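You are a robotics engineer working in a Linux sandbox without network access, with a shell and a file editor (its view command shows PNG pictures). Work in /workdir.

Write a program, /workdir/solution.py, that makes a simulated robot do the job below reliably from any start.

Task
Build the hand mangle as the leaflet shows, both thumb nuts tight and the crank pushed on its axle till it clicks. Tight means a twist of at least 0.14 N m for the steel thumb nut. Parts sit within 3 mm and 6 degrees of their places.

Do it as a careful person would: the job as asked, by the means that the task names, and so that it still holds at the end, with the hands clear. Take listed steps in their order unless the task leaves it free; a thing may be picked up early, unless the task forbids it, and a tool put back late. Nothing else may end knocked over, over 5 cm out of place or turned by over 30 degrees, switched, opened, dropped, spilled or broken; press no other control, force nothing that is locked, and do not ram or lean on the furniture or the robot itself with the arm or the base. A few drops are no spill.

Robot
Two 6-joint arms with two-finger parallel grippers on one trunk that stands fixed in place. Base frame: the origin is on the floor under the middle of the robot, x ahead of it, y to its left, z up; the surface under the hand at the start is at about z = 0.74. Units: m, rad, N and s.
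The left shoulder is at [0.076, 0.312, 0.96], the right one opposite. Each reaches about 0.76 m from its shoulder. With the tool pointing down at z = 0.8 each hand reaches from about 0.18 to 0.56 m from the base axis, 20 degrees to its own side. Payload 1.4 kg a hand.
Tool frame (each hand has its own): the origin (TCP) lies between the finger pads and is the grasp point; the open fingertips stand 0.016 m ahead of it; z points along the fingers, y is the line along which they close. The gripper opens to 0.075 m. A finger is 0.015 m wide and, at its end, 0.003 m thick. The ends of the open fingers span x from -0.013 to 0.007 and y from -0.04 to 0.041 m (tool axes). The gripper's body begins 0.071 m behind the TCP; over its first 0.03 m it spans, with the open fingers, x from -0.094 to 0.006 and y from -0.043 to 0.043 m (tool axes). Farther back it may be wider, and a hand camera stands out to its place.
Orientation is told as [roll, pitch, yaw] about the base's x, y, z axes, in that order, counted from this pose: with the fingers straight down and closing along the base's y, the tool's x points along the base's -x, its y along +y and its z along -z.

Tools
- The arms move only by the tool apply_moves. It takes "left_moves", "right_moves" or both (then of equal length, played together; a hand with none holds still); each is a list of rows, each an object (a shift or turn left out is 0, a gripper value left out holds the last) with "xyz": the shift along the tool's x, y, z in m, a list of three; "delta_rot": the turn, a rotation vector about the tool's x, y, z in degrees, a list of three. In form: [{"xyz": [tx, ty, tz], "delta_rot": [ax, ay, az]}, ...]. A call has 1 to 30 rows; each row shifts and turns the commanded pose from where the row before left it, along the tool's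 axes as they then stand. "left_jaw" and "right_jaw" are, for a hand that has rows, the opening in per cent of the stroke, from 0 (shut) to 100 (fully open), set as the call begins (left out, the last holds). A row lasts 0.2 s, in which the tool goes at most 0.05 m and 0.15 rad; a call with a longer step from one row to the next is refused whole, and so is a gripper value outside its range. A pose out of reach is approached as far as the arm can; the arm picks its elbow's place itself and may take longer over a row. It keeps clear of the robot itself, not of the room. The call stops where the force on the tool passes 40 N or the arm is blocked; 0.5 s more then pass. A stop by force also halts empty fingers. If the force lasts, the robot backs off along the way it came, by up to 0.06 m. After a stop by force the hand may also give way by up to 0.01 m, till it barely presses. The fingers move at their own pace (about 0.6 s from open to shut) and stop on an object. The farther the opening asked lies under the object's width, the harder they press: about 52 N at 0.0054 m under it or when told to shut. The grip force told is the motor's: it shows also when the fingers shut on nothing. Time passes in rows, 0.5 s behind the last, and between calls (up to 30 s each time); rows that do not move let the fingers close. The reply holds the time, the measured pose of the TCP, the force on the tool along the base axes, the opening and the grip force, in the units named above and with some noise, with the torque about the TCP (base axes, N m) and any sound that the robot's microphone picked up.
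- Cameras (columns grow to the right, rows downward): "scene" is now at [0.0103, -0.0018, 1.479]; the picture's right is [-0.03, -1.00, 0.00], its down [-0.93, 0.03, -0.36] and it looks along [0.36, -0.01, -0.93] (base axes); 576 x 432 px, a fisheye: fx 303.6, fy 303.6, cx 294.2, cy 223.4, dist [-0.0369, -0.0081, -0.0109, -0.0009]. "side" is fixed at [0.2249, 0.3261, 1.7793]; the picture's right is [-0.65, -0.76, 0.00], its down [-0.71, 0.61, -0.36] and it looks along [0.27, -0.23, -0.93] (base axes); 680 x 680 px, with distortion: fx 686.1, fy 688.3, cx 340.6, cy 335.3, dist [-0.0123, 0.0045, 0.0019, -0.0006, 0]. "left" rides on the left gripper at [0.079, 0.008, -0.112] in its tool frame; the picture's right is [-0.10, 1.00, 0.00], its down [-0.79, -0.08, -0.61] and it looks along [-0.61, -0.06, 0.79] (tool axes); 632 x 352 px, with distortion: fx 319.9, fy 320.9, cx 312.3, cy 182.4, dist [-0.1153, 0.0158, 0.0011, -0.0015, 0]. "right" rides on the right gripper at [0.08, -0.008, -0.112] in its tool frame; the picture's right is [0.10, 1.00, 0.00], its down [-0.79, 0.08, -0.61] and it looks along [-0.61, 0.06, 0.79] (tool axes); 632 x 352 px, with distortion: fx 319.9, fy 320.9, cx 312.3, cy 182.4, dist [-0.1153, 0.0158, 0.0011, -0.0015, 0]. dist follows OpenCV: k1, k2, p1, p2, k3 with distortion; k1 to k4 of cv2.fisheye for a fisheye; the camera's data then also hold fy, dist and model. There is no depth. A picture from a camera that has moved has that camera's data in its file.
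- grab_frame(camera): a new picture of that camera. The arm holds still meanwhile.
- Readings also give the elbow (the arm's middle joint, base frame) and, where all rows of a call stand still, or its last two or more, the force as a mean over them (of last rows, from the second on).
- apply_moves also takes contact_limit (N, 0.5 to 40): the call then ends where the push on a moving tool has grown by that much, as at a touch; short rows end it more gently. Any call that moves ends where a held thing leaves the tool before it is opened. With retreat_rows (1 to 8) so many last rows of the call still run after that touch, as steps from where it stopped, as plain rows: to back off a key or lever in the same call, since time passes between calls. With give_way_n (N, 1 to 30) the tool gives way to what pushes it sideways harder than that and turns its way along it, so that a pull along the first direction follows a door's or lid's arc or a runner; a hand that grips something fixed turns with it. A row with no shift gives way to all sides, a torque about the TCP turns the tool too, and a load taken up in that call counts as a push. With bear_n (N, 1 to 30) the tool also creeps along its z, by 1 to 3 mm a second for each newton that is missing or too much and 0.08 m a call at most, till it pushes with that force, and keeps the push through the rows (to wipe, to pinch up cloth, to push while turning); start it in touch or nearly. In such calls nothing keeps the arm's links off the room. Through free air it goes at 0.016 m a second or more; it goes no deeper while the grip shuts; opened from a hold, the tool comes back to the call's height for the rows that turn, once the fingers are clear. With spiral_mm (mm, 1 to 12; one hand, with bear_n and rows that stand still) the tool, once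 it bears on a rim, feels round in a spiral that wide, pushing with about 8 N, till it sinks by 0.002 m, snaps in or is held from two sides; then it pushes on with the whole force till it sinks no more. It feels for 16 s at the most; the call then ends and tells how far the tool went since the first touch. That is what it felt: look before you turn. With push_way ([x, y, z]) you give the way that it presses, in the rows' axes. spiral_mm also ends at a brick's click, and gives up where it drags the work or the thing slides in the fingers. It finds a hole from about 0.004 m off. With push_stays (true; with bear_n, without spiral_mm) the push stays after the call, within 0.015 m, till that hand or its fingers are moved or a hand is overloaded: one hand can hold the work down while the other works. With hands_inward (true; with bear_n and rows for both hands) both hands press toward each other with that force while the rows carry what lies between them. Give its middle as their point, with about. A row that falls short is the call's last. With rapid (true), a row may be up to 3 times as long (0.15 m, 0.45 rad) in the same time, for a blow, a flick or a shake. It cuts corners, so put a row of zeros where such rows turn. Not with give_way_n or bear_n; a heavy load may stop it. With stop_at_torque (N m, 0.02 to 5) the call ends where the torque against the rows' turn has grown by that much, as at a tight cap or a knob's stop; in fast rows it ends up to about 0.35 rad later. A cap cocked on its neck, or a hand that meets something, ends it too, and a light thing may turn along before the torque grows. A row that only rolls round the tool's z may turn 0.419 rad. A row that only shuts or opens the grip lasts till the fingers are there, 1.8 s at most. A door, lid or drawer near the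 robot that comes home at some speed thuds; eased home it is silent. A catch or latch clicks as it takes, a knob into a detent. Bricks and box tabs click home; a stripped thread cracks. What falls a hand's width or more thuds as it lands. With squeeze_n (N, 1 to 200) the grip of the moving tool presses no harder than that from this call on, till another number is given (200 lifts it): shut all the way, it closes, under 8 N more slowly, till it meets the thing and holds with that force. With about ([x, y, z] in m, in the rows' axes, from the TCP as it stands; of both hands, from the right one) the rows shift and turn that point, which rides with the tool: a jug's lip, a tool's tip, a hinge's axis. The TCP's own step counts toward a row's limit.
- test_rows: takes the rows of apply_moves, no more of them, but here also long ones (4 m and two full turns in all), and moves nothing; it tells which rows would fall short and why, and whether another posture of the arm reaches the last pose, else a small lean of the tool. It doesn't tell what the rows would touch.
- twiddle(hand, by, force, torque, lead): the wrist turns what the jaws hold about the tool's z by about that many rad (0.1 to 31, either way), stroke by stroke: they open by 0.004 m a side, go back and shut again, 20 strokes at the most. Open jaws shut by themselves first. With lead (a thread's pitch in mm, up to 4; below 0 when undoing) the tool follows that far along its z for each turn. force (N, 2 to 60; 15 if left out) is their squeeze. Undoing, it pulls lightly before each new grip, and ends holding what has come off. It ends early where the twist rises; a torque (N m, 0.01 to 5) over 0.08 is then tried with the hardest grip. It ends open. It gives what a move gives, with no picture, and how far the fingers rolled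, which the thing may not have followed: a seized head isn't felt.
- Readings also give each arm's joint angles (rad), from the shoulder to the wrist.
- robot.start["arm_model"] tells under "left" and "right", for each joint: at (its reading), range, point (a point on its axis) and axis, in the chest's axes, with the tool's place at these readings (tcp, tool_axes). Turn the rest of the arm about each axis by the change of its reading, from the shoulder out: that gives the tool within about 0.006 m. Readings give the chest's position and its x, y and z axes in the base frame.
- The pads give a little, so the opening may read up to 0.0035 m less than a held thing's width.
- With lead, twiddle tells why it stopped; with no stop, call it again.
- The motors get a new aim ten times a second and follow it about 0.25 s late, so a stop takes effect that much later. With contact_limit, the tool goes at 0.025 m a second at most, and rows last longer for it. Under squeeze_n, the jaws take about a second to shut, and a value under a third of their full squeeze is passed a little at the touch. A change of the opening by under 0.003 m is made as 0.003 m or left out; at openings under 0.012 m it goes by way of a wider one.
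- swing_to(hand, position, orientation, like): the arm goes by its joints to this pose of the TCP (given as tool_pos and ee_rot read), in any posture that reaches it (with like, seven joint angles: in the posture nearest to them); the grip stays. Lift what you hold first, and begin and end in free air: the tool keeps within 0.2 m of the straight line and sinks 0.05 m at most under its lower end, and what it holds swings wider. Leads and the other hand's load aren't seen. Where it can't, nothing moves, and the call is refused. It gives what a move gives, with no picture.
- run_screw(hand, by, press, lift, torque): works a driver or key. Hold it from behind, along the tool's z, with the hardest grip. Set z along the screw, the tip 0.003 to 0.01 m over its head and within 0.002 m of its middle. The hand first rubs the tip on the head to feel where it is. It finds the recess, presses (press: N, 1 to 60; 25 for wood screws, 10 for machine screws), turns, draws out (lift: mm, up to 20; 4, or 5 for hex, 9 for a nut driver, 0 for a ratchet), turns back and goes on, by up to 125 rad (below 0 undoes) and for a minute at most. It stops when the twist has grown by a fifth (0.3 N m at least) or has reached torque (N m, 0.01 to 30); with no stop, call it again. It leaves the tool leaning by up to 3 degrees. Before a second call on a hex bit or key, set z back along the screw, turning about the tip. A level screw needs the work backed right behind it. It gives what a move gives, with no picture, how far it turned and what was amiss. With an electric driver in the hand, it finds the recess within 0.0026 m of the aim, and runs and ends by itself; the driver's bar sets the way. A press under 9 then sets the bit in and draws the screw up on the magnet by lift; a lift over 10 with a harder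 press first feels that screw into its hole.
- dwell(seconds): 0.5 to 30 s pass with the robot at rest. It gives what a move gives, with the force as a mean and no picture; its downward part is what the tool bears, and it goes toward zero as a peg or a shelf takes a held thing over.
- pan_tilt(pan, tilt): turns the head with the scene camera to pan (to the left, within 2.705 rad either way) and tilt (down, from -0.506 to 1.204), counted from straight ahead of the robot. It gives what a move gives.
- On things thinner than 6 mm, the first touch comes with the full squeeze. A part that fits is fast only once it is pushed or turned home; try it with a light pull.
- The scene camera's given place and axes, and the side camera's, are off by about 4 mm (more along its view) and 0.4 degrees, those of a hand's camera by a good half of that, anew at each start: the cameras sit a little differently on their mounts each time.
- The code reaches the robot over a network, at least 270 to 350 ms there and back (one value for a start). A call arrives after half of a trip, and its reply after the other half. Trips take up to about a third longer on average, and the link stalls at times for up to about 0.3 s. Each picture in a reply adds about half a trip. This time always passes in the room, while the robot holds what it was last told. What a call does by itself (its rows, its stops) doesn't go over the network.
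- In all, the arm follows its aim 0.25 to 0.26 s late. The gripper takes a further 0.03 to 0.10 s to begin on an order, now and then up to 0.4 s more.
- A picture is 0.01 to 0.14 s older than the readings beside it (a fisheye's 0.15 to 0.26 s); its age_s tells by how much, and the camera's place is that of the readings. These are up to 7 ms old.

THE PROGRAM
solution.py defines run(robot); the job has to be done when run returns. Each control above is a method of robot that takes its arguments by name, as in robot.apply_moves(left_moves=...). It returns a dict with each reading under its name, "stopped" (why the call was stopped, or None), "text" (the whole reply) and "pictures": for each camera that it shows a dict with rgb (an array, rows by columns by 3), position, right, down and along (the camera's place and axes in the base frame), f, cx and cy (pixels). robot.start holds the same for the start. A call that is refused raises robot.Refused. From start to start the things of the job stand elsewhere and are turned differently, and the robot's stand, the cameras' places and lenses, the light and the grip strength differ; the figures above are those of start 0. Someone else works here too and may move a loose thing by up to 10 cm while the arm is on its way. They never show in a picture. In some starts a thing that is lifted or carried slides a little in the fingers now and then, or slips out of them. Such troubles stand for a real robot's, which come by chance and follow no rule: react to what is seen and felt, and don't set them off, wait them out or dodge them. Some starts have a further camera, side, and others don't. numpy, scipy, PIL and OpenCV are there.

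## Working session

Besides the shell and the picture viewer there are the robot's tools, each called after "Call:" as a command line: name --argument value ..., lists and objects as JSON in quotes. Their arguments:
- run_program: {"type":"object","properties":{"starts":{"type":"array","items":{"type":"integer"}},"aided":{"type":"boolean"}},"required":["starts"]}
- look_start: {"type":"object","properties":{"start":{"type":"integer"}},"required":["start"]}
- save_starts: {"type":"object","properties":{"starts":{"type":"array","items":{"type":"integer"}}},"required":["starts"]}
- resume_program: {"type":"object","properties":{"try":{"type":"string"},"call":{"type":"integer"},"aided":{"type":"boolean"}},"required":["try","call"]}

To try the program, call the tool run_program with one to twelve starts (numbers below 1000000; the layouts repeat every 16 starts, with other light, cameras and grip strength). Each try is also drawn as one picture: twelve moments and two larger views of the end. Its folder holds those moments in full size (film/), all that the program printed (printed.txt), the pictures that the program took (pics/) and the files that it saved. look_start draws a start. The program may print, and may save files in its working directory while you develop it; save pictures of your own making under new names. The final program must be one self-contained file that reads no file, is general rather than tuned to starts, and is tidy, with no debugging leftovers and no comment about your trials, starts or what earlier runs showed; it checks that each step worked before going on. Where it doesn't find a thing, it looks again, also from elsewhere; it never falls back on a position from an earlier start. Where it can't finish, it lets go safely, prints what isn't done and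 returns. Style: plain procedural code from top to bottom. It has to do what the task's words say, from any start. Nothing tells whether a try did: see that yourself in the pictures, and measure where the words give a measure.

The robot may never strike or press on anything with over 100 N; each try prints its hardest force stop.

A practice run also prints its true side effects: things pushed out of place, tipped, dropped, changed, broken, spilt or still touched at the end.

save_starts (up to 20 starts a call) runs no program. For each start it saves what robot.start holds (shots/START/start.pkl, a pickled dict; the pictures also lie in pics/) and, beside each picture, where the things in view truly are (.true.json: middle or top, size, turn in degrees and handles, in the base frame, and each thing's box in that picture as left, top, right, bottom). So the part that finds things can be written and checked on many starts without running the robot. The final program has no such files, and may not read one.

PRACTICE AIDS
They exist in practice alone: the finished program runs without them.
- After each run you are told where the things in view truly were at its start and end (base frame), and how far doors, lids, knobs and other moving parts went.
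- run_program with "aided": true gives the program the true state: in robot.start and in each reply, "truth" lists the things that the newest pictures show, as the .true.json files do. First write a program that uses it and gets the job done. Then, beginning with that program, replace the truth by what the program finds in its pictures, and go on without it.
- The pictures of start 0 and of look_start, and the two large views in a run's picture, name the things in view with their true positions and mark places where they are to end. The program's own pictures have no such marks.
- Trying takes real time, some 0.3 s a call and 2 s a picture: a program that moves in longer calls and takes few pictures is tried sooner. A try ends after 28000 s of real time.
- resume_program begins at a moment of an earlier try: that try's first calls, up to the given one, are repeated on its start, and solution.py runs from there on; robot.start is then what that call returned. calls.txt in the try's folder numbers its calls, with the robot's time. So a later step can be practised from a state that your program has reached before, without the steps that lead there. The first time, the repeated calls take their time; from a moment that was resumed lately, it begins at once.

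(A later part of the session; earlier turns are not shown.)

```bash
cd /workdir; cat src/i_screwing.py; grep -n "astype(np.int32)" -B14 -A10 src/d_seeing.py; cat dev/s.sh dev/odd.sh
```

```text
# ---------------------------------------------------------------- the thumb nuts

LEAD = 1 * MM / (2 * np.pi)
TIGHT = .22
NOTCH = 2 * np.pi / 48
NUT_GRIP = at(z=13) @ DOWN @ turn(EY, -14 * DEG) @ shift(-PINCH_AT * EZ)  # the wrist stands over the stud


def wind(robot, hand, centre, sense):
    """Turns a held nut about its stud, clockwise for sense 1, as far as the wrist goes, pressing it down lightly."""
    angles = np.arange(1, 30 if sense > 0 else 16) * NOTCH
    path, room = joints(hand, about(centre, turn(-EZ * sense, angles)) @ tool(hand))
    path = path[np.minimum.accumulate(room + (angles < .2)) > .08]
    play(robot, {hand: ahead_of(hand, path)[0] + pressing(hand, path, -2.5 * EZ)})


def start_thread(robot, step, plan):
    """Turns a nut back to find the thread, and then on."""
    park(robot, OTHER[plan['hand']])
    for sense in (-1, 1):
        wind(robot, plan['hand'], seat_of(step)[:3, 3], sense)
    plan.update(goal=tool(plan['hand']), eyes=[plan['hand']])


def nut_height(name):
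    """How far a nut is above its seat."""
    return own_pose(name)[2, 3] - things[name]['seat'][2, 3]


def stroke_poses(hand, name):
    """The tool poses of the longest clockwise stroke that a hand can make on a nut."""
    centre = (own_pose('base') @ things[name]['seat'])[:3, 3] + max(nut_height(name), 0) * EZ
    T = shift(centre) @ turn(-EZ, np.arange(48) * NOTCH) @ NUT_GRIP
    q, room = joints(hand, T)
    order = np.argsort(-SIDE[hand] * q[:, 5])
    runs = np.split(order, np.flatnonzero(np.diff(room[order] > .08)) + 1)
    return T[max(runs, key=lambda run: len(run) * (room[run[0]] > .08))]


def stroke(robot, hand, name, fine):
    """One stroke on a nut: a long one under a light grip, or a short slow one under a firm grip.
    Tells whether the twist rose to that of a tight nut."""
    arm = arms[hand]
    path = joints(hand, stroke_poses(hand, name))[0]
    now, first = np.abs(path[:, 5] - arm['q'][5]).argmin(), fine * (len(path) // 2)
    glide(robot, hand, between(path, np.linspace(now, first, abs(now - first) + 2)))
    set_jaws(robot, hand, 0, 4, squeeze_n=42 if fine else 16)
    if not .019 < arm['opening'] < .027:
        things[name]['seat'] = None
        raise Stopped('no nut between the fingers')
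    path, began = between(path, first + np.linspace(0, 2.6, 29)) if fine else path[1:], arm['q'][5]
    press = pressing(hand, path, -2 * EZ * (nut_height(name) > .005))
    press[-3:] = 0
    try:
        reply = play(robot, {hand: ahead_of(hand, path)[0] + press}, stop_at_torque=TIGHT)
        resisted = reply[hand + '_torque'][2] > TIGHT + .07
        play(robot, {hand: [relax(hand)]})
    except Stopped as stop:
        if any(word in str(stop) for word in ('held back', 'blocked', 'passed its limit')):
            raise
        resisted = True
    sunk = np.clip(abs(arm['q'][5] - began) * LEAD, 0, max(nut_height(name), 0))
    set_jaws(robot, hand, .024 + OPEN_WIDER)
    regain_aim(robot, hand)
    put(name, shift(-sunk * EZ) @ own_pose(name), np.array([.5, .5, .7, 10, 10, 10]) * 1e-3, seat=things[name]['seat'])
    return resisted


def tighten(robot, name):
    """Runs a nut down and turns it till it is tight. Tells whether it is."""
    hand = 'left' if middle(name)[1] > 0 else 'right'
    T = stroke_poses(hand, name)
    hover(robot, hand, T[len(T) // 2], .024)
    T = stroke_poses(hand, name)
    arms[hand]['busy'] = True
    arrive(robot, hand, T[len(T) // 2])
    fine = nut_height(name) < .0008
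    for count in range(30):
        resisted = stroke(robot, hand, name, fine)
        if fine and resisted:
            break
        fine = resisted or not fine and (nut_height(name) < .0006 or count > 14)
        if count % 3 == 2:
            jolt(.5)
            look(robot, hand)
    let_go(robot, hand, .024 + OPEN_WIDER)
    arms[hand]['busy'] = False
    jolt(.7)
    for other in built_in():
        if KINDS[other] in ('bar', 'buffer', 'nut'):
            unsettle(other, np.array([.3, .3, 1.5, 15, 15, 3]) * 1e-3)
    confirm([look(robot, hand)], name, np.array([1, 1, 4, 20, 20, 20]) * 1e-3)
    if fine and resisted and nut_height(name) < .0035:
        world['tight'].add(name)
    return name in world['tight']


228-        pic['maps'] = np.stack([np.uint8(127 * strength * np.cos(angle - k * np.pi / 8) ** 8 + .5) for k in range(8)])
229-    return pic['maps']
230-
231-
232-def widened(pic, size):
233-    """The edge maps made size pixels lenient, with clutter counting against them and an empty border."""
234-    if ('wide', size) not in pic:
235-        wide = np.stack([cv2.GaussianBlur(cv2.dilate(m, np.ones((size, size))), (0, 0), size * .3) for m in edge_maps(pic)])
236-        pic['wide', size] = np.pad(np.int8(wide) - np.int8(.7 * wide.mean(0) + .5), ((0, 0), (1, 1), (1, 1)))
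237-    return pic['wide', size]
238-
239-
240-def support(maps, bins, uv, weights=None):
241-    """The mean of the maps at the pixels, between -1 and 1."""
242:    u, v = np.moveaxis((uv + 1.5).astype(np.int32), -1, 0)
243-    return np.average(maps[bins, v.clip(0, maps.shape[1] - 1), u.clip(0, maps.shape[2] - 1)], -1, weights) / 127
244-
245-
246-def direction_bins(normal):
247-    return np.round(np.arctan2(normal[..., 1], normal[..., 0]) / np.pi * 8).astype(int) % 8
248-
249-
250-def peaks(score, places, apart, count, crowding=0):
251-    """The indices of the best scores whose places lie apart. Each one taken lowers by crowding
252-    the scores of those whose first three coordinates are within 1 of its own."""
#!/bin/bash
# s.sh run start [from-call]
grep -v -E "haul|vantage|MARK|retrace|\] find .* True" /workdir/runs/$1_start$2/say.txt | awk -v a=${3:-0} '{n=substr($1,2)+0; if (n>=a) print}' | sed -E 's/np\.float64//g; s/array//g; s/ +/ /g; s/\[ /[/g; s/ \]/]/g' | sed -E "s/ \(the readings.*|; the commanded.*//; s/est-true/e/; s/lined \[0. 0. 0.\]/lined/" | uniq -f2 | cut -c1-200
#!/bin/bash
# odd.sh run [starts]: the anomalies of a run
r=$1; shift
for d in $( [ $# -gt 0 ] && for s in $@; do echo /workdir/runs/${r}_start$s; done || ls -d /workdir/runs/${r}_start*); do
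echo -n "== ${d##*start}: "
awk '{c=substr($1,2)} /PLAN/{n=$5} /STAGE/{n=$4; if($NF=="None") o("noStage")} 
function o(w){k=w"("n")"; if(k==last){m++}else{if(m>1)printf "x%d",m; printf " %s:%s",c,k; last=k; m=1}}
/come_to failed/{o("come"); cf=1; next} /pick False/{if(!cf)o("pickF" $NF)} /pick /{cf=0} /Stopped in/{o("STOP-"$5"-"$NF)} /RELEASE.*False/{o("relF")} /TROUBLE/{o("TROUBLE")} /REFUSED/{o("REFUSED")} /laid False/{o("laidF")} /find .* False False/{o("findF")} /TIGHTEN.*False/{o("tightF")} /PRESS False/{o("pressF")} /DRAG False/{o("dragF")} /lined/{L++} /RELEASE/{if(L>2)printf " %s:lined%d(%s)",c,L,n; L=0} /OUT OF TIME/{o("TIME")} END{if(m>1)printf "x%d",m; print " end",$2}' $d/say.txt | sed -E 's/_bearing_/B/g; s/_roller/R/g; s/lower/l/g; s/upper/u/g; s/STOP-/!/g' | cut -c1-900
done
```

```bash
cd /workdir; dev/odd.sh 020; echo; dev/s.sh 020 63 900 | head -30; echo; dev/s.sh 020 65 825 | head -24
```

```text
== 60:  117:!lay_down-one(buffer_2) 261:relF(pan) 265:come(pan)x3 356:!line_up-reach(frame_2) 431:lined4(frame_2) 782:!line_up-course(buffer_2) 829:lined6(buffer_2) 875:!lay_down-one(nut_1) 889:come(nut_1) 954:lined3(nut_1) 1114:!stroke-fingers(nut_2) 1260:TIME(nut_1) end 3227s]
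== 61:  255:lined4(pan) 734:!wind-one(nut_2) 969:lined5(apron) end 2575s]
== 62:  343:relF(pan) 343:lined7(pan) 770:lined4(buffer_2) end 2808s]
== 63:  164:!pick-one(pan) 564:!pick-one(bar) 626:!pick-one(nut_2) 727:lined4(nut_1) 925:!try_step-one(apron) 967:!pick-one(apron) 1092:findF(apron)x2 1206:noStage(apron) 1325:findF(apron) end 3826s]
== 64:  292:come(lR)x2 end 2296s]
== 65:  72:!lay_down-down(buffer_2) 86:come(buffer_2)x2 110:!come_to-one(buffer_2) 113:!free_hands-one(buffer_2)x3 138:!lay_down-down(buffer_2) 380:come(lR) 848:!try_step-one(apron) 868:noStage(apron) 976:findF(apron) end 3045s]
== 66:  52:noStage(pan) 155:come(nut_2) 332:relF(pan) 332:lined4(pan) 487:come(lR) 683:lined6(uB1) 1134:!line_up-one(crank) 1201:lined5(crank) end 3275s]
== 67:  224:lined5(frame_1) 305:lined3(lB2) 338:come(lR) end 2417s]
== 68:  291:come(lR) 379:relF(lR) 907:!sink-one(apron) 1032:findF(apron)x2 1237:TIME(apron) end 3467s]
== 69:  104:come(nut_1) 115:!lay_down-one(nut_1) 139:!lay_down-down(nut_1) 156:come(nut_1)x2 172:!lay_down-down(nut_1) 396:lined3(pan) end 2866s]
== 70:  33:noStage(pan) 80:come(nut_2) 111:noStage(pan) 205:relF(pan) 532:!pick-one(buffer_1) 931:relF(crank) end 2583s]
== 71:  77:noStage(pan)x2 122:come(pan) 168:relF(pan)x2 222:!try_step-one(pan) 245:noStage(pan) 342:relF(pan) 345:come(pan) 352:!try_step-reach(pan) 363:noStage(pan) 375:!pick-one(pan) end 1096s]

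[904 2289s] stroke 1 False tq [2. 0. 23.] F [-1.8 0.6 0.4] o 23.7 h 1.2 true [19.1 95.4 158.] yaw 34.0 tilt 0 e [-1.4 1.7 0.7]
[907 2297s] STOPPED apply_moves stopped in row 3 (left hand): the torque grew by the amount asked
[909 2300s] stroke 0 True tq [0. -3. -4.] F [-0.3 0.4 -0.3] o 23.7 h 1.2 true [19.1 95.4 158.] yaw 34.0 tilt 0 e [-1.4 1.7 0.7]
[914 2315s] stroke 1 True tq [12. -8. 33.] F [-2.9 1. 1.] o 23.7 h 1.2 true [19.1 95.4 158.] yaw 34.0 tilt 0 e [-1.4 1.7 0.7]
[918 2320s] TIGHTEN nut_2 True true [19.1 95.4 158.] yaw 26.0 tilt 0 e [-1.3 1.7 0.4] true [1.2 -2. 143.] yaw -97.0 tilt 0 est-true [-0.4 1.4 -0.1]
[918 2320s] PLAN 14 apron left score 1.06/1.07 w 40 drop 0.0 lean 25 25
[924 2336s] pick True o 39.5
[925 2341s] STOPPED apply_moves stopped in row 22 (left hand): the held thing left the tool
[925 2341s] Stopped in try_step stopped in row 22 (left hand): the held thing left the tool
[926 2343s] freed
[929 2347s] fell in apron False None
[945 2400s] PLAN 14 apron left score -6.18/1.07 w 40 drop 0.0 lean 84 12
[945 2400s] STAGE apron [-138.6 25.4 13.7] up [1. -0. 0.3] ('left', 5.9, ([-140. , 26.7, 44.4]), ([0. , 0.9, 0.5]), 43, 55)
[951 2432s] pick True o 9.2
[960 2450s] laid [-139.1 2.7 57.2] true [-138.2 4.5 56.] yaw -96.0 tilt 60 e [-0.9 -1.8 1.2]
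[960 2450s] PLAN 14 apron right score 1.05/1.07 w 40 drop 0.0 lean 59 25
[967 2473s] STOPPED apply_moves stopped in row 5 (right hand): the held thing left the tool
[967 2473s] Stopped in pick stopped in row 5 (right hand): the held thing left the tool
[968 2475s] freed
[968 2475s] fell in apron False None
[1092 2915s] find apron False False None
[1099 2931s] checked below 14 14
[1099 2931s] fell in apron False None
[1196 3289s] find apron False False None
[1196 3289s] fell in apron False None
[1206 3318s] PLAN 14 apron left score -5.68/1.07 w 40 drop 0.0 lean 61 12
[1206 3318s] STAGE apron [215.4 137.8 0.8] up [-1. 0. 0.3] None
[1206 3318s] DOUBT apron
[1206 3318s] fell in apron False None
[1325 3751s] find apron False False None

[825 2082s] TIGHTEN nut_2 True true [18. 96.3 158.] yaw 25.0 tilt 0 e [-2. 0.6 0.7] true [2. 0.1 142.] yaw -95.0 tilt 3 est-true [-2.9 -0.1 0.8]
[825 2082s] PLAN 14 apron right score -5.24/1.08 w 40 drop 0.0 lean 12 12
[825 2082s] STAGE apron [2.7 -180.2 27.7] up [-0. 0. 1.] ('right', 7.0, ([4., -346., 0.]), ([0., 0., 1.]), 10, 10)
[833 2115s] pick True o 39.2
[841 2128s] laid [3.4 -344.9 27.9] true [4.1 -345.5 28.] yaw 174.0 tilt 0 e [-0.8 0.6 -0.1]
[841 2128s] PLAN 14 apron right score 1.07/1.07 w 40 drop 0.0 lean 24 24
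[847 2143s] pick True o 39.4
[848 2149s] STOPPED apply_moves stopped in row 25 (right hand): the held thing left the tool
[848 2149s] Stopped in try_step stopped in row 25 (right hand): the held thing left the tool
[849 2150s] freed
[852 2154s] fell in apron False None
[868 2210s] PLAN 14 apron right score -5.36/1.07 w 40 drop 0.0 lean 63 12
[868 2210s] STAGE apron [279.2 -85.5 1.7] up [1. -0. 0.3] None
[868 2210s] DOUBT apron
[868 2210s] fell in apron False None
[976 2611s] find apron False False None
[984 2630s] checked below 14 14
[984 2630s] fell in apron False None
[1010 2723s] PLAN 14 apron right score -6.07/1.07 w 40 drop 0.0 lean 79 0
[1010 2723s] STAGE apron [-154.3 8.4 16.4] up [-1. 0. 0.2] ('left', 5.8, ([-164.7, 194. , 44.4]), ([0. , 0.9, 0.5]), 51, 47)
[1016 2756s] pick True o 9.2
[1024 2773s] laid [-138.7 192.6 57.2] true [-138.9 192.5 56.] yaw -8.0 tilt 60 e [0.2 0.2 1.2]
[1024 2773s] PLAN 14 apron left score 0.33/1.07 w 40 drop 0.0 lean 21 51
[1030 2791s] pick True o 39.2
```

```bash
cd /workdir; dev/s.sh 020 68 | grep -n "apron" | head -40; echo; dev/s.sh 020 60 1080 | head -40
```

```text
148:[889 2208s] PLAN 14 apron right score 1.06/1.07 w 40 drop 0.0 lean 24 24
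154:[914 2270s] fell in apron False None
155:[1032 2708s] find apron False False None
156:[1032 2708s] fell in apron False None
157:[1144 3127s] find apron False False None
158:[1144 3127s] fell in apron False None

[1081 2683s] stroke 0 True tq [-3. 1. -7.] F [-1.4 0.8 -1.2] o 24.0 h 0.9 true [-18. -96.5 158.] yaw -101.0 tilt 0 e [-0.2 -0.4 0.4]
[1086 2698s] stroke 1 False tq [12. -1. 23.] F [-2.1 -2. 0.4] o 23.8 h 0.8 true [-18. -96.5 158.] yaw -101.0 tilt 0 e [-0.2 -0.4 0.3]
[1091 2721s] stroke 0 False tq [1. -3. 17.] F [-0.6 -0.2 -0.1] o 24.2 h 0.2 true [-18. -96.5 158.] yaw -101.0 tilt 0 e [-0.2 -0.4 -0.3]
[1095 2730s] STOPPED apply_moves stopped in row 4 (right hand): the torque grew by the amount asked
[1097 2733s] stroke 1 True tq [4. 2. 6.] F [1.3 0. -0.6] o 23.2 h 0.8 true [-18. -96.5 158.] yaw -101.0 tilt 0 e [-0.3 -0.8 0.3]
[1101 2738s] TIGHTEN nut_2 True true [-18. -96.5 158.] yaw -101.0 tilt 0 e [-0.3 -0.7 0.8] true [-1. -0.2 143.] yaw -96.0 tilt 6 est-true [1.3 -0.6 -1.]
[1112 2772s] stroke 1 False tq [2. 0. 3.] F [-2.5 1.3 -0.6] o 23.8 h -5.1 true [16.9 97.2 159.] yaw 31.0 tilt 174 e [1. -1.3 -6.6]
[1114 2780s] Stopped in stroke no nut between the fingers
[1118 2786s] freed
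[1118 2786s] PLAN 12 nut_1 left score 0.84/1.20 w 24 drop 0.006500000000000001 lean 21 20
[1124 2806s] pick True o 23.4
[1134 2824s] lined [0.7 -0.1 18.6] 0.8 [0.56, 0.43] true [18.9 97.4 181.] yaw 43.0 tilt 179 e [-0.2 -1. -4.9]
[1135 2828s] sink -2.0 [-0.2 0.1 4.5] 0.3
[1137 2836s] wind -1 roll 1.77 [-1.6 -0.2 5.2]
[1138 2843s] wind 1 roll -1.85 [-0.1 1.8 2.9]
[1151 2879s] RELEASE nut_1 True 1.9 true [17.9 97.3 157.] yaw -112.0 tilt 179 e [-0.1 -1.5 -4.8]
[1161 2908s] stroke 1 False tq [1. -2. 3.] F [-1.3 0.8 -0.3] o 23.8 h -5.3 true [17.9 97.3 157.] yaw -112.0 tilt 179 e [-0.1 -1.4 -4.8]
[1166 2926s] stroke 0 False tq [-2. -2. 1.] F [-2.1 2. -1.9] o 24.0 h -5.3 true [17.9 97.3 157.] yaw -112.0 tilt 179 e [-0.1 -1.4 -4.8]
[1171 2942s] stroke 1 False tq [2. -6. 2.] F [-1. 0.4 -0.6] o 23.4 h -5.3 true [17.9 97.3 157.] yaw -112.0 tilt 179 e [-0.1 -1.4 -4.8]
[1177 2960s] stroke 0 False tq [0. 1. 5.] F [-2.9 0.9 0.] o 24.0 h -5.2 true [17.8 98.3 157.] yaw -3.0 tilt 179 e [0.3 -2.1 -4.7]
[1182 2975s] stroke 1 False tq [2. -2. 6.] F [-1.8 0.5 1.6] o 23.2 h -5.2 true [17.8 98.3 157.] yaw -3.0 tilt 179 e [0.3 -2.1 -4.7]
[1187 2993s] stroke 0 False tq [-2. 1. 2.] F [-2.4 1. -0.9] o 24.0 h -5.2 true [17.8 98.3 157.] yaw -3.0 tilt 179 e [0.3 -2.1 -4.7]
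[1193 3010s] stroke 1 False tq [1. 0. 1.] F [-2.8 1.6 0.1] o 23.6 h -5.1 true [15.9 97.1 157.] yaw -97.0 tilt 179 e [1.9 -1.1 -4.6]
[1198 3027s] stroke 0 False tq [1. -1. 1.] F [-2.3 0.8 -0.3] o 23.6 h -5.1 true [15.9 97.1 157.] yaw -97.0 tilt 179 e [1.9 -1.1 -4.6]
[1203 3043s] stroke 1 False tq [-4. -3. 3.] F [-2.9 0.5 -0.6] o 23.8 h -5.1 true [15.9 97.1 157.] yaw -97.0 tilt 179 e [1.9 -1.1 -4.6]
[1209 3061s] stroke 0 False tq [2. -4. 3.] F [-3.3 2. -0.2] o 23.6 h -5.5 true [16.8 98.2 157.] yaw 13.0 tilt 179 e [1. -1.8 -5.]
[1214 3077s] stroke 1 False tq [-1. 1. 4.] F [-2.4 1.5 0.6] o 23.8 h -5.5 true [16.8 98.2 157.] yaw 13.0 tilt 179 e [1. -1.8 -5.]
[1219 3095s] stroke 0 False tq [-7. -1. 2.] F [-2.7 1.1 0.2] o 23.8 h -5.5 true [16.8 98.2 157.] yaw 13.0 tilt 179 e [1. -1.8 -5.]
[1225 3111s] stroke 1 False tq [2. -4. 3.] F [-2.6 1.8 1.5] o 23.6 h -5.7 true [16.9 97.2 157.] yaw -82.0 tilt 179 e [0.6 -0.9 -5.2]
[1230 3128s] stroke 0 False tq [-1. -1. 0.] F [-3.1 1.9 -1.6] o 24.0 h -5.7 true [16.9 97.2 157.] yaw -82.0 tilt 179 e [0.6 -0.9 -5.2]
[1235 3144s] stroke 1 False tq [4. -8. 4.] F [-2.5 1.1 0.7] o 23.2 h -5.7 true [16.9 97.2 157.] yaw -82.0 tilt 179 e [0.6 -0.9 -5.2]
[1241 3162s] stroke 0 False tq [1. 1. 6.] F [-2.5 1.5 -0.6] o 24.0 h -5.8 true [15.9 97.1 157.] yaw 25.0 tilt 179 e [1.7 -0.6 -5.3]
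[1246 3178s] stroke 1 False tq [3. -8. 7.] F [-1.7 1.3 -0.1] o 23.2 h -5.8 true [15.9 97.1 157.] yaw 25.0 tilt 179 e [1.7 -0.6 -5.3]
[1251 3196s] stroke 0 False tq [-2. -3. 0.] F [-3. 1.3 0.4] o 24.0 h -5.8 true [15.9 97.1 157.] yaw 25.0 tilt 179 e [1.7 -0.6 -5.3]
[1257 3212s] stroke 1 False tq [0. -6. 3.] F [-0.2 1.1 0.3] o 23.4 h -6.1 true [16.8 98.2 157.] yaw -69.0 tilt 179 e [0.9 -1.8 -5.6]
[1260 3227s] OUT OF TIME
```

```bash
cd /workdir; dev/s.sh 020 60 855 | head -48; grep -n "nut" src/b_shapes.py src/f_planning.py src/c_belief.py src/d_seeing.py
```

```text
[855 2051s] lined [-0.6 -0.7 29.2] 1.0 [0.86, 0.81] true [-1. -0.2 171.] yaw -96.0 tilt 0 e [0.9 -0.4 0.2]
[862 2065s] sink 0.0 [0.1 -0.1 0.] 0.4
[867 2070s] RELEASE bar True 1.9 true [0. -0.1 143.] yaw -96.0 tilt 1 e [0.5 -0.5 0.6]
[867 2070s] PLAN 12 nut_1 right score -6.00/1.21 w 24 drop 0.0 lean 1 0
[867 2070s] STAGE nut_1 [-7.9 -315.3 8.8] up [0. 0. 1.] ('right', 6.3, ([-136., -122., 0.]), ([0., 0., 1.]), 1, 0)
[874 2093s] pick True o 23.6
[875 2097s] HEARD thud
[875 2097s] STOPPED apply_moves stopped in row 14 (right hand): the held thing left the tool
[875 2097s] Stopped in lay_down stopped in row 14 (right hand): the held thing left the tool
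[876 2098s] freed
[876 2098s] fell in nut_1 False None
[885 2116s] PLAN 12 nut_1 left score 1.19/1.21 w 24 drop 0.006500000000000001 lean 10 10
[889 2133s] come_to failed nut_1 [-122.8 -104.7 8.1]
[889 2133s] pick False o 38.4
[889 2133s] PLAN 12 nut_1 left score 1.18/1.21 w 24 drop 0.006500000000000001 lean 9 10
[896 2150s] pick True o 23.2
[909 2179s] lined [-0.1 -0.2 16.3] 0.3 [0.56, 0.18] true [22. 96.7 174.] yaw 145.0 tilt 179 e [-4.3 -0.1 -0.2]
[911 2185s] sink 4.4 [-0.9 0.1 9.9] 0.9
[922 2208s] lined [0. 0.9 0.] [0.2 1.1 16.1] 1.2 [0.56, 0.32] true [21.9 97.7 174.] yaw 145.0 tilt 179 e [-4. 0.1 -0.4]
[924 2214s] sink 4.0 [-0.8 1.2 9.5] 1.6
[935 2237s] lined [-1.2 0. 0.] [-1.5 0. 14.9] 1.6 [0.58, 0.42] true [20. 96.5 173.] yaw 145.0 tilt 179 e [-3.9 0.1 -0.6]
[936 2241s] sink -1.1 [-3.7 0.6 5.4] 3.8
[938 2250s] wind -1 roll 1.84 [-0.1 -4. 9.]
[940 2258s] wind 1 roll -1.93 [2.4 5.2 7.2]
[954 2305s] RELEASE nut_1 True 1.5 true [16.9 97.2 157.] yaw 32.0 tilt 178 e [0.4 -1.1 -5.9]
[954 2305s] PLAN 13 nut_2 right score 1.20/1.21 w 24 drop 0.006500000000000001 lean 9 10
[961 2328s] pick True o 23.6
[972 2354s] lined [0.1 -0. 17.1] 0.2 [0.77, 0.48] true [-18. -96.5 174.] yaw -101.0 tilt 0 e [0.1 -0.7 0.6]
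[973 2357s] sink 0.8 [-1. 0.4 7.3] 1.1
[975 2367s] wind -1 roll -1.78 [-3. -0.4 14.8]
[977 2375s] wind 1 roll 1.94 [-0.1 -2.4 14.4]
[981 2379s] RELEASE nut_2 True 1.1 true [-18. -96.5 164.] yaw 43.0 tilt 0 e [-0.2 -1.3 -0.2]
[990 2408s] stroke 0 False tq [-7. 16. -1.] F [-1.6 -1.6 0.] o 23.8 h 6.0 true [-18. -96.5 164.] yaw 43.0 tilt 0 e [-0.3 -1. -0.5]
[996 2429s] stroke 0 False tq [-8. 13. 5.] F [-1.4 -1. -0.5] o 23.8 h 5.4 true [-18. -96.5 164.] yaw 43.0 tilt 0 e [-0.3 -1. -1.1]
[1002 2450s] stroke 0 False tq [4. -2. 7.] F [-2.7 -2.7 -0.1] o 24.0 h 4.8 true [-18. -96.5 164.] yaw 43.0 tilt 0 e [-0.3 -1. -1.7]
[1009 2471s] stroke 0 False tq [-8. 3. 6.] F [-0.4 -1.5 -0.9] o 24.2 h 4.2 true [-18. -96.5 162.] yaw 117.0 tilt 0 e [-0.3 -0.9 -0.3]
[1015 2492s] stroke 0 False tq [-6. 11. 3.] F [-2.5 -1.4 -0.4] o 24.2 h 3.6 true [-18. -96.5 162.] yaw 117.0 tilt 0 e [-0.3 -0.9 -0.9]
[1021 2512s] stroke 0 False tq [4. 2. 3.] F [-3.4 -1.1 0.2] o 23.8 h 3.0 true [-18. -96.5 162.] yaw 117.0 tilt 0 e [-0.3 -0.9 -1.5]
[1028 2533s] stroke 0 False tq [-2. -7. 5.] F [-3.4 -1.9 -0.2] o 23.8 h 2.5 true [-18. -96.5 160.] yaw -175.0 tilt 0 e [-0.3 -0.6 -0.]
[1035 2555s] stroke 0 False tq [-2. 2. 6.] F [-3.4 -1.1 -1.7] o 24.0 h 1.9 true [-18. -96.5 160.] yaw -175.0 tilt 0 e [-0.3 -0.6 -0.6]
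[1042 2577s] stroke 0 False tq [0. -7. 17.] F [-3.5 -1.6 -0.1] o 23.8 h 1.3 true [-18. -96.5 160.] yaw -175.0 tilt 0 e [-0.3 -0.6 -1.2]
[1047 2592s] STOPPED apply_moves stopped in row 10 (right hand): the torque grew by the amount asked
[1049 2595s] stroke 0 True tq [2. 3. -12.] F [-1.6 -0.1 1.1] o 24.0 h 1.1 true [-18. -96.5 158.] yaw -86.0 tilt 0 e [-0.2 -0.6 0.6]
[1054 2610s] stroke 1 False tq [7. 1. 26.] F [-1.4 -2.3 0.5] o 23.8 h 1.1 true [-18. -96.5 158.] yaw -86.0 tilt 0 e [-0.2 -0.6 0.6]
[1057 2623s] STOPPED apply_moves stopped in row 16 (right hand): the torque grew by the amount asked
[1059 2626s] stroke 0 True tq [2. -3. -9.] F [-0.5 0. 0.3] o 24.4 h 0.8 true [-18. -96.5 158.] yaw -86.0 tilt 0 e [-0.2 -0.6 0.3]
[1065 2640s] stroke 1 False tq [8. 0. 26.] F [-2. -2.2 -0.7] o 23.8 h 1.2 true [-18. -96.5 158.] yaw -101.0 tilt 0 e [0.1 -0.4 0.7]
[1068 2653s] STOPPED apply_moves stopped in row 14 (right hand): the torque grew by the amount asked
src/b_shapes.py:155:    nut=shape([rod([(6, 0), (6, 6)], 'steel'), rod([(12, 6), (12, 17)], 'steel')],
src/f_planning.py:10:         ('bar', at(z=135)), *pair('nut', 149, STUD_X), ('apron', at(SOCKET_X, 0, BASE_TOP)), ('crank', at(0, -117, 98.5))]
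src/f_planning.py:13:             bar=25, nut=11, apron=14, crank=21)
src/f_planning.py:14:LET_GO = dict(lower_bearing=(0, 10, 22, 36), upper_bearing=(0, 4, 7), nut=(6.5,), crank=(5,))
src/f_planning.py:16:                frame=turns(EZ, 1), crank=turns(EZ, 1), nut=turns(EZ, 24), upper_roller=turns(EY, 36),
src/f_planning.py:31:    nut=[((0, 0, z), EY, 24, abs(z - 11) / 20) for z in (8, 11, 13)] + [((0, 0, 8.5), EZ, 17, .3)],
src/f_planning.py:41:             pan=([0, 180], []), bar=([0, 90, 180, 270], []), buffer=([0, 90, 180], []), nut=([0, 45, 90, 180], []),
src/f_planning.py:150:    down = T[..., 2, 2] < dict(nut=-.93, apron=.1).get(kind, -.2)
src/f_planning.py:151:    if kind == 'nut':  # with the wrist over the stud, the nut can be turned without the arm swinging round it
src/c_belief.py:8:             bar='bar', nut_1='nut', nut_2='nut', apron='apron', crank='crank')
src/c_belief.py:9:AXIS = dict(nut=EZ, buffer=EZ, lower_roller=EY, upper_roller=EY)
```

```bash
cd /workdir; cat src/f_planning.py
```

```text
# ---------------------------------------------------------------- where the parts go, and how to hold them

def pair(kind, z, x=0, flip=0):
    return [(kind, at(x, STUD_Y, z)), (kind, at(-x, -STUD_Y, z) @ turn(EZ, flip))]


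# The leaflet's steps, in their order.
SEATS = [('pan', at(z=BASE_TOP)), *pair('frame', BASE_TOP, flip=np.pi), *pair('lower_bearing', 44),
         ('lower_roller', at(z=64.5)), ('upper_roller', at(z=98.5)), *pair('upper_bearing', 100.4), *pair('buffer', 119),
         ('bar', at(z=135)), *pair('nut', 149, STUD_X), ('apron', at(SOCKET_X, 0, BASE_TOP)), ('crank', at(0, -117, 98.5))]
# How far before its seat a part first meets its guides, and how far before it the fingers may let go (mm).
ENTRY = dict(pan=5.5, frame=138, lower_bearing=72, lower_roller=57.5, upper_roller=23.5, upper_bearing=15.6, buffer=9,
             bar=25, nut=11, apron=14, crank=21)
LET_GO = dict(lower_bearing=(0, 10, 22, 36), upper_bearing=(0, 4, 7), nut=(6.5,), crank=(5,))
SYMMETRY = dict(dict.fromkeys(('pan', 'lower_bearing', 'upper_bearing', 'bar', 'apron'), turns(EZ, 2)),
                frame=turns(EZ, 1), crank=turns(EZ, 1), nut=turns(EZ, 24), upper_roller=turns(EY, 36),
                lower_roller=products(turns(EZ, 2), turns(EY, 36)),
                buffer=products(turns(EZ, 24), about(8 * MM * EZ, turns(EX, 2))))
# A pinch: its point, the line that the fingers close along, the width there, and how much less it is liked.
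BEARING_PINCHES = ([((x, 0, z), EY, 26, (z - 9) / 30 + abs(x) / 40) for x in (-5, 0, 5) for z in (9, 12, 15, 18)] +
                   [((0, y, z), EX, 26, .2 + (z - 9) / 30) for y in (-10, 10) for z in (9, 12, 15)])
ROLLER_PINCHES = [((0, y, 0), EX, 34, abs(y) / 120) for y in range(-60, 61, 20)]
PINCHES = dict(
    pan=[((0, y, z), EX, 55.6, abs(y) / 70 + z / 100) for y in range(-60, 61, 20) for z in (12, 16)],
    frame=[((0, y, z), EX, 56, .1 + abs(y) / 10) for y in (-4, 0, 4) for z in (60, 80)] +
          [((x, y, 70), EX, 20.8, .6) for x in (-17.6, 17.6) for y in (-4, 4)] +
          [((x, 0, z), EY, 15.6, 0) for x in (-18, 18) for z in (55, 70, 82)],
    lower_bearing=BEARING_PINCHES, upper_bearing=BEARING_PINCHES, lower_roller=ROLLER_PINCHES, upper_roller=ROLLER_PINCHES,
    buffer=[((0, 0, z), EY, 20.2, (z - 8) / 20) for z in (8, 10, 12)] + [((0, 0, 8), EZ, 16, .2)],
    bar=[((0, y, z), EX, 54, abs(y) / 150) for y in range(-60, 61, 20) for z in (7, 10)],
    nut=[((0, 0, z), EY, 24, abs(z - 11) / 20) for z in (8, 11, 13)] + [((0, 0, 8.5), EZ, 17, .3)],
    apron=[((-5 * np.sin(a), y, 51.6 - 5 * np.cos(a)), (np.cos(a), 0, -np.sin(a)), 39.6, abs(y) / 200 + abs(a))
           for y in range(-60, 61, 20) for a in np.arange(-24, 25, 12) * DEG] + [((0, y, 25), EX, 12, .3) for y in (-42, 0, 42)] +
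          [((x, y, 51.6), EZ, 8.2, .6) for x in (-15, 15) for y in range(-66, 67, 33)],
    crank=[((0, -15, z), EY, 6.7, .5) for z in (-25, -35)] + [((0, -10.5, 0), EY, 21, .5)] +
          [((0, y, -60), axis, 24, .1) for y in (-32, -45) for axis in (EZ, EX)] + [((0, -10, 0), EX, 24, 0), ((0, -15, -35), EX, 23.2, 0)],
    board=[((-125, y, z), EY, 42.6, z / 20) for y in ROLLER_JIGS for z in (8.5, 9.5, 10.5, 11.5)] +
          [((x, APRON_JIG, z), EY, 26.8, z / 20) for x in (-27, -15) for z in (8.5, 10, 11.5)])
# The angles about y and about x at which a shape stands firmly.
RESTS = dict(dict.fromkeys(('frame', 'lower_bearing', 'upper_bearing'), ([0, 90, 180, 270], [90, 270])),
             pan=([0, 180], []), bar=([0, 90, 180, 270], []), buffer=([0, 90, 180], []), nut=([0, 45, 90, 180], []),
             apron=([0, 73.9, 180, -73.9], [62.5, -62.5]), crank=([90, 0, 270], []))
PINCH_AT, OPEN_WIDER, RELEASE_WIDER = 10 * MM, 14 * MM, 7 * MM
STUD_BALLS = np.vstack([balls(grid([STUD_X * s], [STUD_Y * s], np.arange(STUD_TOP - 2, 60, -5)) * MM, 4) for s in BOTH])
SIGHT_BALLS = balls(np.linspace([0, 0, 10], [80, 0, -140], 12) * MM, 0)  # the camera's line of sight as the hand hovers
HANDLE_ROOM = box((-95, 30), (APRON_JIG - 32, APRON_JIG + 32), (0, 60), 'brown')
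grasp_lists = {}


def grasps(kind):
    """The tool poses in a shape's frame at which the fingers fit round it, with widths and dislikes."""
    if kind not in grasp_lists:
        rows = []
        for point, axis, width, dislike in PINCHES[kind]:
            ways = products(bend(EY, axis), turns(EY, 36), turns(EZ, 2))
            G = at(*point) @ ways @ shift(-PINCH_AT * EZ)
            fits = np.min([clearance(G @ shift(-back * EZ), hand_balls(min(width * MM + OPEN_WIDER, .075)),
                                     [(SHAPES[kind], at())], .005) for back in (0, .015)], axis=0) > .002
            fits &= clearance(G, finger_balls(width * MM + .002), [(SHAPES[kind], at())], .005) > -.0005
            rows += [(g, width * MM, dislike) for g in G[fits]]
        grasp_lists[kind] = [np.array(column) for column in zip(*rows)]
    return grasp_lists[kind]


def way_in(kind):
    return EY if kind == 'crank' else -EZ


def seat_poses(kind, seat):
    """The like poses of a part in its seat. The crank is put on hanging down, so that it does not swing."""
    return seat @ (turn(EY, np.arange(-30, 31, 10) * DEG) if kind == 'crank' else SYMMETRY[kind])


def filling(step):
    """The part that is in a step's seat, if any."""
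    kind, seat = SEATS[step]
    return next((name for name in built_in() if KINDS[name] == kind and things[name]['seat'][1, 3] * seat[1, 3] > -.002), None)


def ease(hand, T, openings, posed, later=None):
    """Rates runs of tool poses T[run, step]: 1 for ample reach and room, below 0 where it can't be done.
    With later, the board is thought of as moved by that pose."""
    room = joints(hand, T if later is None else later @ T, False)[1].min(1)
    score = np.minimum(room - .03, 0) - 1
    for step in range(T.shape[1]):
        live = (room > .03) & (score > 0 if step else True)
        for opening in np.unique(openings[live, step]):
            i = np.flatnonzero(live & (openings[:, step] == opening))
            gap = clearance(T[i, step], BODY_BALLS, posed, .01) / .01
            clear = T[i[gap > 0], step]
            fingers = np.minimum(clearance(clear, finger_balls(opening), posed, .004),
                                 clearance(inv(clear) @ own_pose('base'), STUD_BALLS, finger_bodies(opening), .004))
            gap[gap > 0] = np.minimum(gap[gap > 0], fingers / .004)
            score[i] = np.minimum(score[i], gap) if step else np.minimum(gap, (room[i] - .03) / .12)
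    return np.where(score > 0, score * luck(hand, T[:, 0]), score)


def pick_ease(hand, T, width, posed, later=None):
    """Rates taking hold at the tool poses T: coming in along the fingers, and lifting."""
    runs = np.stack([T, T @ at(z=-25), at(z=18) @ T, at(z=38) @ T], 1)
    score = ease(hand, runs, np.minimum(width[:, None] + [OPEN_WIDER, OPEN_WIDER, 0, 0], .075), posed, later)
    unseen = clearance(T if later is None else later @ T, SIGHT_BALLS, [(TRUNK, stand())], .001) < 0
    return np.where((score > 0) & unseen, .4 * score, score)


def seat_ease(hand, kind, T, width, posed, later=None):
    """Rates the tool poses T at a part's seat, and tells how far before the seat to let go."""
    scores, drops, way = [], np.array(LET_GO.get(kind, [0])) * MM, way_in(kind)
    for drop in drops:
        end, entry = shift(-way * drop) @ T, shift(-way * (ENTRY[kind] + 14) * MM) @ T
        runs = np.stack([end, end @ at(z=-25), shift(-way * (ENTRY[kind] * MM + drop) / 2) @ T, entry], 1)
        score = ease(hand, runs, width[:, None] + [RELEASE_WIDER, RELEASE_WIDER, 0, 0], posed, later)
        scores.append(np.where(score > 0, score * (1 - drop / .05), score))
    return np.max(scores, axis=0), drops[np.argmax(scores, axis=0)]


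def surroundings(but, later=None, built=0):
    """The obstacles but some; with built, as they will be when so many steps are done."""
    back = at() if later is None else inv(later)
    posed = [(ROOM, back @ table()), (TRUNK, back @ stand())] + [(SHAPES['board'], at())] * ('board' not in but)
    done = [kind for kind, seat in SEATS[:built]]
    posed += [(bulk_of(name), own_pose(name)) for name, thing in things.items() if name not in but and not thing['hand']
              and (thing['seat'] is not None or KINDS[name] not in done or KINDS[name] == KINDS[but[0]])]
    return posed + [(SHAPES[kind], own_pose('base') @ seat) for step, (kind, seat) in enumerate(SEATS[:built]) if not filling(step)]


def pick_table(hand, name, later=None, moved=at()):
    """For each grasp: its rating where the thing lies, or would if moved, and the best of its like tool poses."""
    G, width, dislike = grasps(KINDS[name])
    T = (moved @ own_pose(name) @ SYMMETRY[KINDS[name]])[None] @ G[:, None]
    score = np.full(T.shape[:2], -1.)
    down = T[..., 2, 2] < -.2
    score[down] = pick_ease(hand, T[down], np.broadcast_to(width[:, None], down.shape)[down], surroundings([name], later), later)
    best = (score - .2 * strain(hand, T, later)).argmax(1)
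    return score[np.arange(len(G)), best], T[np.arange(len(G)), best]


def strain(hand, T, later=None):
    """How far the wrist is from its middle, and the tool from pointing down."""
    q = joints(hand, T if later is None else later @ T, False)[0]
    return .15 * q[..., 5] ** 2 + .3 * (q[..., 4] - np.pi / 2) ** 2 + 1 + T[..., 2, 2]


def seat_table(hand, name, step, later=None):
    """For each grasp: its rating at the step's seat, the best of its like tool poses, and the gap to let go at."""
    kind, seat = SEATS[step]
    G, width, dislike = grasps(kind)
    T = seat_poses(kind, own_pose('base') @ seat)[None] @ G[:, None]
    score, drop = np.full(T.shape[:2], -1.), np.zeros(T.shape[:2])
    down = T[..., 2, 2] < dict(nut=-.93, apron=.1).get(kind, -.2)
    if kind == 'nut':  # with the wrist over the stud, the nut can be turned without the arm swinging round it
        down &= T[..., 2, 0] < -.1
    score[down], drop[down] = seat_ease(hand, kind, T[down], np.broadcast_to(width[:, None], down.shape)[down],
                                        surroundings([name], later, step), later)
    best = np.arange(len(G)), (score - .2 * strain(hand, T, later)).argmax(1)
    return score[best], T[best], drop[best]


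def together(*scores):
    low = np.min(scores, axis=0)
    return np.where(low > 0, np.sqrt(np.abs(low)) + .3 * np.mean(scores, axis=0), low - 5)


def direct_plan(name, step, later=None):
    """The best way to take a thing from where it lies straight to the step's seat; also the score if it lay ideally."""
    G, width, dislike = grasps(KINDS[name])
    plans, ideal = [], -9
    for hand in SIDE:
        taking, take = pick_table(hand, name, later)
        setting, goal, drop = seat_table(hand, name, step, later)
        cost = .5 * dislike + .1 * strain(hand, goal, later)
        score = together(taking, setting) - cost - .05 * strain(hand, take, later)
        j, ideal = score.argmax(), max(ideal, (together(np.ones(len(G)), setting) - cost).max())
        plans.append(dict(score=score[j], hand=hand, take=inv(own_pose(name)) @ take[j], width=width[j],
                          goal=goal[j], grasp=G[j], drop=drop[j], lean=0))
    return dict(max(plans, key=lambda plan: plan['score']), ideal=ideal)


def grounded(kind, T):
    return shift(-((T[..., 2, :3] @ SHAPES[kind]['V'].T).min(-1) + T[..., 2, 3])[..., None] * EZ) @ T


def rests(kind):
    """The poses in which a shape stands on a flat top, the usual one first."""
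    sideways, endways = RESTS.get(kind, ([0], []))
    return grounded(kind, np.array([turn(EY, a * DEG) for a in sideways] + [turn(EX, a * DEG) for a in endways]))


def flat_ease(T, width):
    """Rates tool poses by the hand's room over a flat top at height 0."""
    def room(B):
        return (T[..., 2, :3] @ B[:, :3].T + T[..., 2, 3:] - B[:, 3]).min(-1)
    fingers = room(balls([finger['V'] for finger in FINGERS.values()], 0)) - np.abs(T[..., 2, 1]) * (width + OPEN_WIDER) / 2
    return np.minimum(np.minimum(room(BODY_BALLS) / .01, fingers / .004), 1)


def reach_ease(hand, T, later=None):
    room = joints(hand, T if later is None else later @ T, False)[1]
    return np.minimum((room - .06) / .15, 1)


def free_places(name, rest):
    """Poses on the board in which a thing would lie well clear of the others."""
    kind = KINDS[name]
    centred = shift(-move(rest, SHAPES[kind]['mid']) * [1, 1, 0])
    step, count = (32, 12) if SHAPES[kind]['radius'] < .03 else (12, 24)
    T = products(shift(grid(np.arange(-200, 69, step), np.arange(-346, 320, step), [0]) * MM), turns(EZ, count), centred)
    points = move(rest, skin(bulk_of(name)['pieces'], 4)) * [1, 1, 0]
    points = points[peaks(np.linalg.norm(points - points.mean(0), axis=1), points, .007, 250)] + 6.5 * MM * EZ  # its footprint
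    P = move(T, points) / MM
    T = T[((P[..., 0] > BOARD_X[0] + 20) & (P[..., 0] < BOARD_X[1] - 5) & (P[..., 1] > BOARD_Y[0] + 8) & (P[..., 1] < BOARD_Y[1] - 8)).all(1)]
    jigs = dict(SHAPES['board'], pieces=SHAPES['board']['pieces'][1:] + [HANDLE_ROOM])
    others = surroundings([name])[3:] + [(bulk_of(other), last) for other, last in lost().items()]
    gap = np.minimum(clearance(T, balls(points, 0), [(jigs, at())], .02) * 2, clearance(T, balls(points, 0), others, .04))
    some = np.flatnonzero(gap > .009)
    if count > 12 and len(some):
        some = some[peaks(gap[some], np.c_[T[some, :2, 3], T[some, :2, 0] * .04], .015, 400)]
    return T[some], gap[some] / .04 - np.maximum(-.17 - T[some, 0, 3], 0) / .06  # what drops near the edge may fall off


def chosen_ease(name, choices, T, later=None):
    """Rates taking hold of a thing at the tool poses T, each with its choice of hand and grasp."""
    score, width = np.zeros(len(T)), grasps(KINDS[name])[1][choices[:, 1]]
    for h in np.unique(choices[:, 0]):
        own = choices[:, 0] == h
        score[own] = pick_ease(list(SIDE)[h], T[own], width[own], surroundings([name], later), later)
    return score


def staging_plan(name, step, later=None):
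    """The best way to lay a thing down anew so that it can go to its seat from there, or be set upright."""
    kind = KINDS[name]
    G, width, dislike = grasps(kind)
    small = SHAPES[kind]['radius'] < .03
    tilts = np.array([0, -10, 10, -20, 20] if small else [0, -22, 22] if kind == 'crank' else [0]) * DEG
    R = rests(kind)
    # put_down[rest, tilt, grasp]: the tool's pose as the thing, tilted about the line of the pinch, touches the top
    put_down = grounded(kind, R[:, None, None] @ G @ turn(EY, tilts)[:, None] @ inv(G)) @ G
    putting = np.minimum(flat_ease(put_down, width), np.where(np.abs(put_down[..., 2, 1]) < .6, 1 - np.abs(tilts)[:, None] * 1.8, -1))
    lying = flat_ease(R[:, None] @ G, width)
    taking, take = zip(*(pick_table(hand, name) for hand in SIDE))
    setting = np.array([seat_table(hand, name, step, later)[0] for hand in SIDE])
    # onwards[rest, hand, grasp]: how well it goes on from there, to the seat or else to a further rest
    onwards = together(*np.broadcast_arrays(lying[:, None], setting)) - (.7 if small else 2) * (np.arange(len(R)) > 0)[:, None, None]
    links = together(*np.broadcast_arrays(lying[:, None], putting.max(1)))
    for _ in range(2):
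        onwards[1:] = np.maximum(onwards, (links + onwards.max((1, 2))[:, None] - (3 if small else 3.5)).max(1)[:, None])[1:]
    hands, plans = list(SIDE), []
    for r, (rest, onward) in enumerate(zip(R, onwards)):
        now = together(*np.broadcast_arrays(np.array(taking), putting[r].max(0))) - .5 * dislike
        if now.max() < -4 or onward.max() < -4:
            continue
        places, roomy = free_places(name, rest)
        if not len(places):
            continue
        ranked, then = [], None if r else later
        for liking, poses, moved in ((now, put_down[r, putting[r].argmax(0), np.arange(len(G))], None), (onward - .5 * dislike, rest @ G, then)):
            options = [(h, j) for h in range(2) for j in peaks(liking[h], np.c_[G[:, :3, 1:3].reshape(-1, 6), G[:, :3, 3] * 10], .2, 7) if liking[h, j] > -4]
            T = np.array([places @ poses[j] for h, j in options])
            score = np.array([liking[h, j] + 1.5 * reach_ease(hands[h], t, moved) - .1 * strain(hands[h], t, moved) for (h, j), t in zip(options, T)])
            ranked.append((np.array(options)[score.argmax(0)], T[score.argmax(0), np.arange(len(places))], score.max(0)))
        (first, goal, a), (second, again, b) = ranked
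        far = np.linalg.norm(places[:, :3, 3] - middle(name), axis=1)
        total = a + .7 * b + (1.5 if kind == 'apron' else .7) * roomy - .6 * far - world['staged'].count((name, r)) * (1.5 if r else .5)
        some = np.array(peaks(total, places[:, :2, [0, 3]].reshape(-1, 4) * [.025, 1, .025, 1], .02, 250))
        here = chosen_ease(name, first[some], at(z=1) @ goal[some])
        score = total[some] + together(here) + .2 * together(chosen_ease(name, second[some], again[some], then))
        if here.max() > 0:
            i = some[score.argmax()]
            h, j = first[i]
            plans.append(dict(score=score.max(), hand=hands[h], take=inv(own_pose(name)) @ take[h][j], width=width[j],
                              goal=goal[i], grasp=G[j], rest=places[i] @ rest, label=(name, r)))
    return max(plans, key=lambda plan: plan['score'], default=None)


def putting_plan(name):
    """The best place for a held thing as it now lies in the fingers; failing that, where it was taken from."""
    hand, kind = things[name]['hand'], KINDS[name]
    grasp, origin = inv(own_pose(name)), arms[hand]['origin']
    options = []
    if kind in ('lower_roller', 'upper_roller', 'bar'):
        lying = products(JIG_PLACES[name], turns(EZ, 2), SYMMETRY[kind])
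        options.append((lying, np.ones(len(lying))))
    for r, rest in enumerate(rests(kind) if 'roller' not in kind else []):
        places, roomy = free_places(name, rest)
        lying = rest @ SYMMETRY[kind]
        lying = lying[(flat_ease(lying @ grasp, origin['width']) - (lying @ grasp)[:, 2, 2]).argmax()]
        options.append((places @ lying, .7 * roomy + 2 * flat_ease(lying @ grasp, origin['width']) - 2 - (r > 0)))
    lying, liking = (np.concatenate(column) for column in zip(*options))
    T = lying @ grasp
    liking += 1.5 * reach_ease(hand, T) + luck(hand, T) - .3 * strain(hand, T) - np.linalg.norm(T[:, :3, 3] - middle(name), axis=1)
    some = peaks(liking, np.c_[T[:, :3, 3], T[:, :3, 0] * .05], .015, 40)
    score = pick_ease(hand, at(z=1) @ T[some], np.full(len(some), origin['width']), surroundings([name]))
    best = some[(together(score) + liking[some]).argmax()]
    return dict(origin, goal=T[best], grasp=grasp, rest=lying[best]) if score.max() > 0 else origin


def handle_plan(hand, later, but=()):
    """The best hold on a jig for one hand to move the board by later, with some things thought away."""
    G, width, dislike = grasps('board')
    own = np.flatnonzero((G[:, 1, 3] * SIDE[hand] > 0) & (G[:, 2, 2] < -.2))
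    G, width = G[own], width[own]
    runs, openings = np.stack([G, G @ at(z=-25), G], 1), width[:, None] + [OPEN_WIDER, OPEN_WIDER, 0]
    scores = [ease(hand, runs, openings, surroundings([*but, 'board'], moved), moved) for moved in (None, later)]
    # the command has to lead the soft wrist by much, and must still be within the joints' range
    q = joints(hand, np.array([G, later @ G]), False)[0]
    lead = pressing(hand, q, 12 * (unit(move(later, G[0, :3, 3]) - G[0, :3, 3]) + EZ))
    spare = np.minimum(np.minimum(q + lead - Q_LOW, Q_HIGH - q - lead).min((0, 2)), 0)
    j = (together(*scores) - dislike[own] + 3 * spare - np.abs(lead).max((0, 2))).argmax()
    return dict(score=together(*scores)[j], take=G[j], width=width[j])
```

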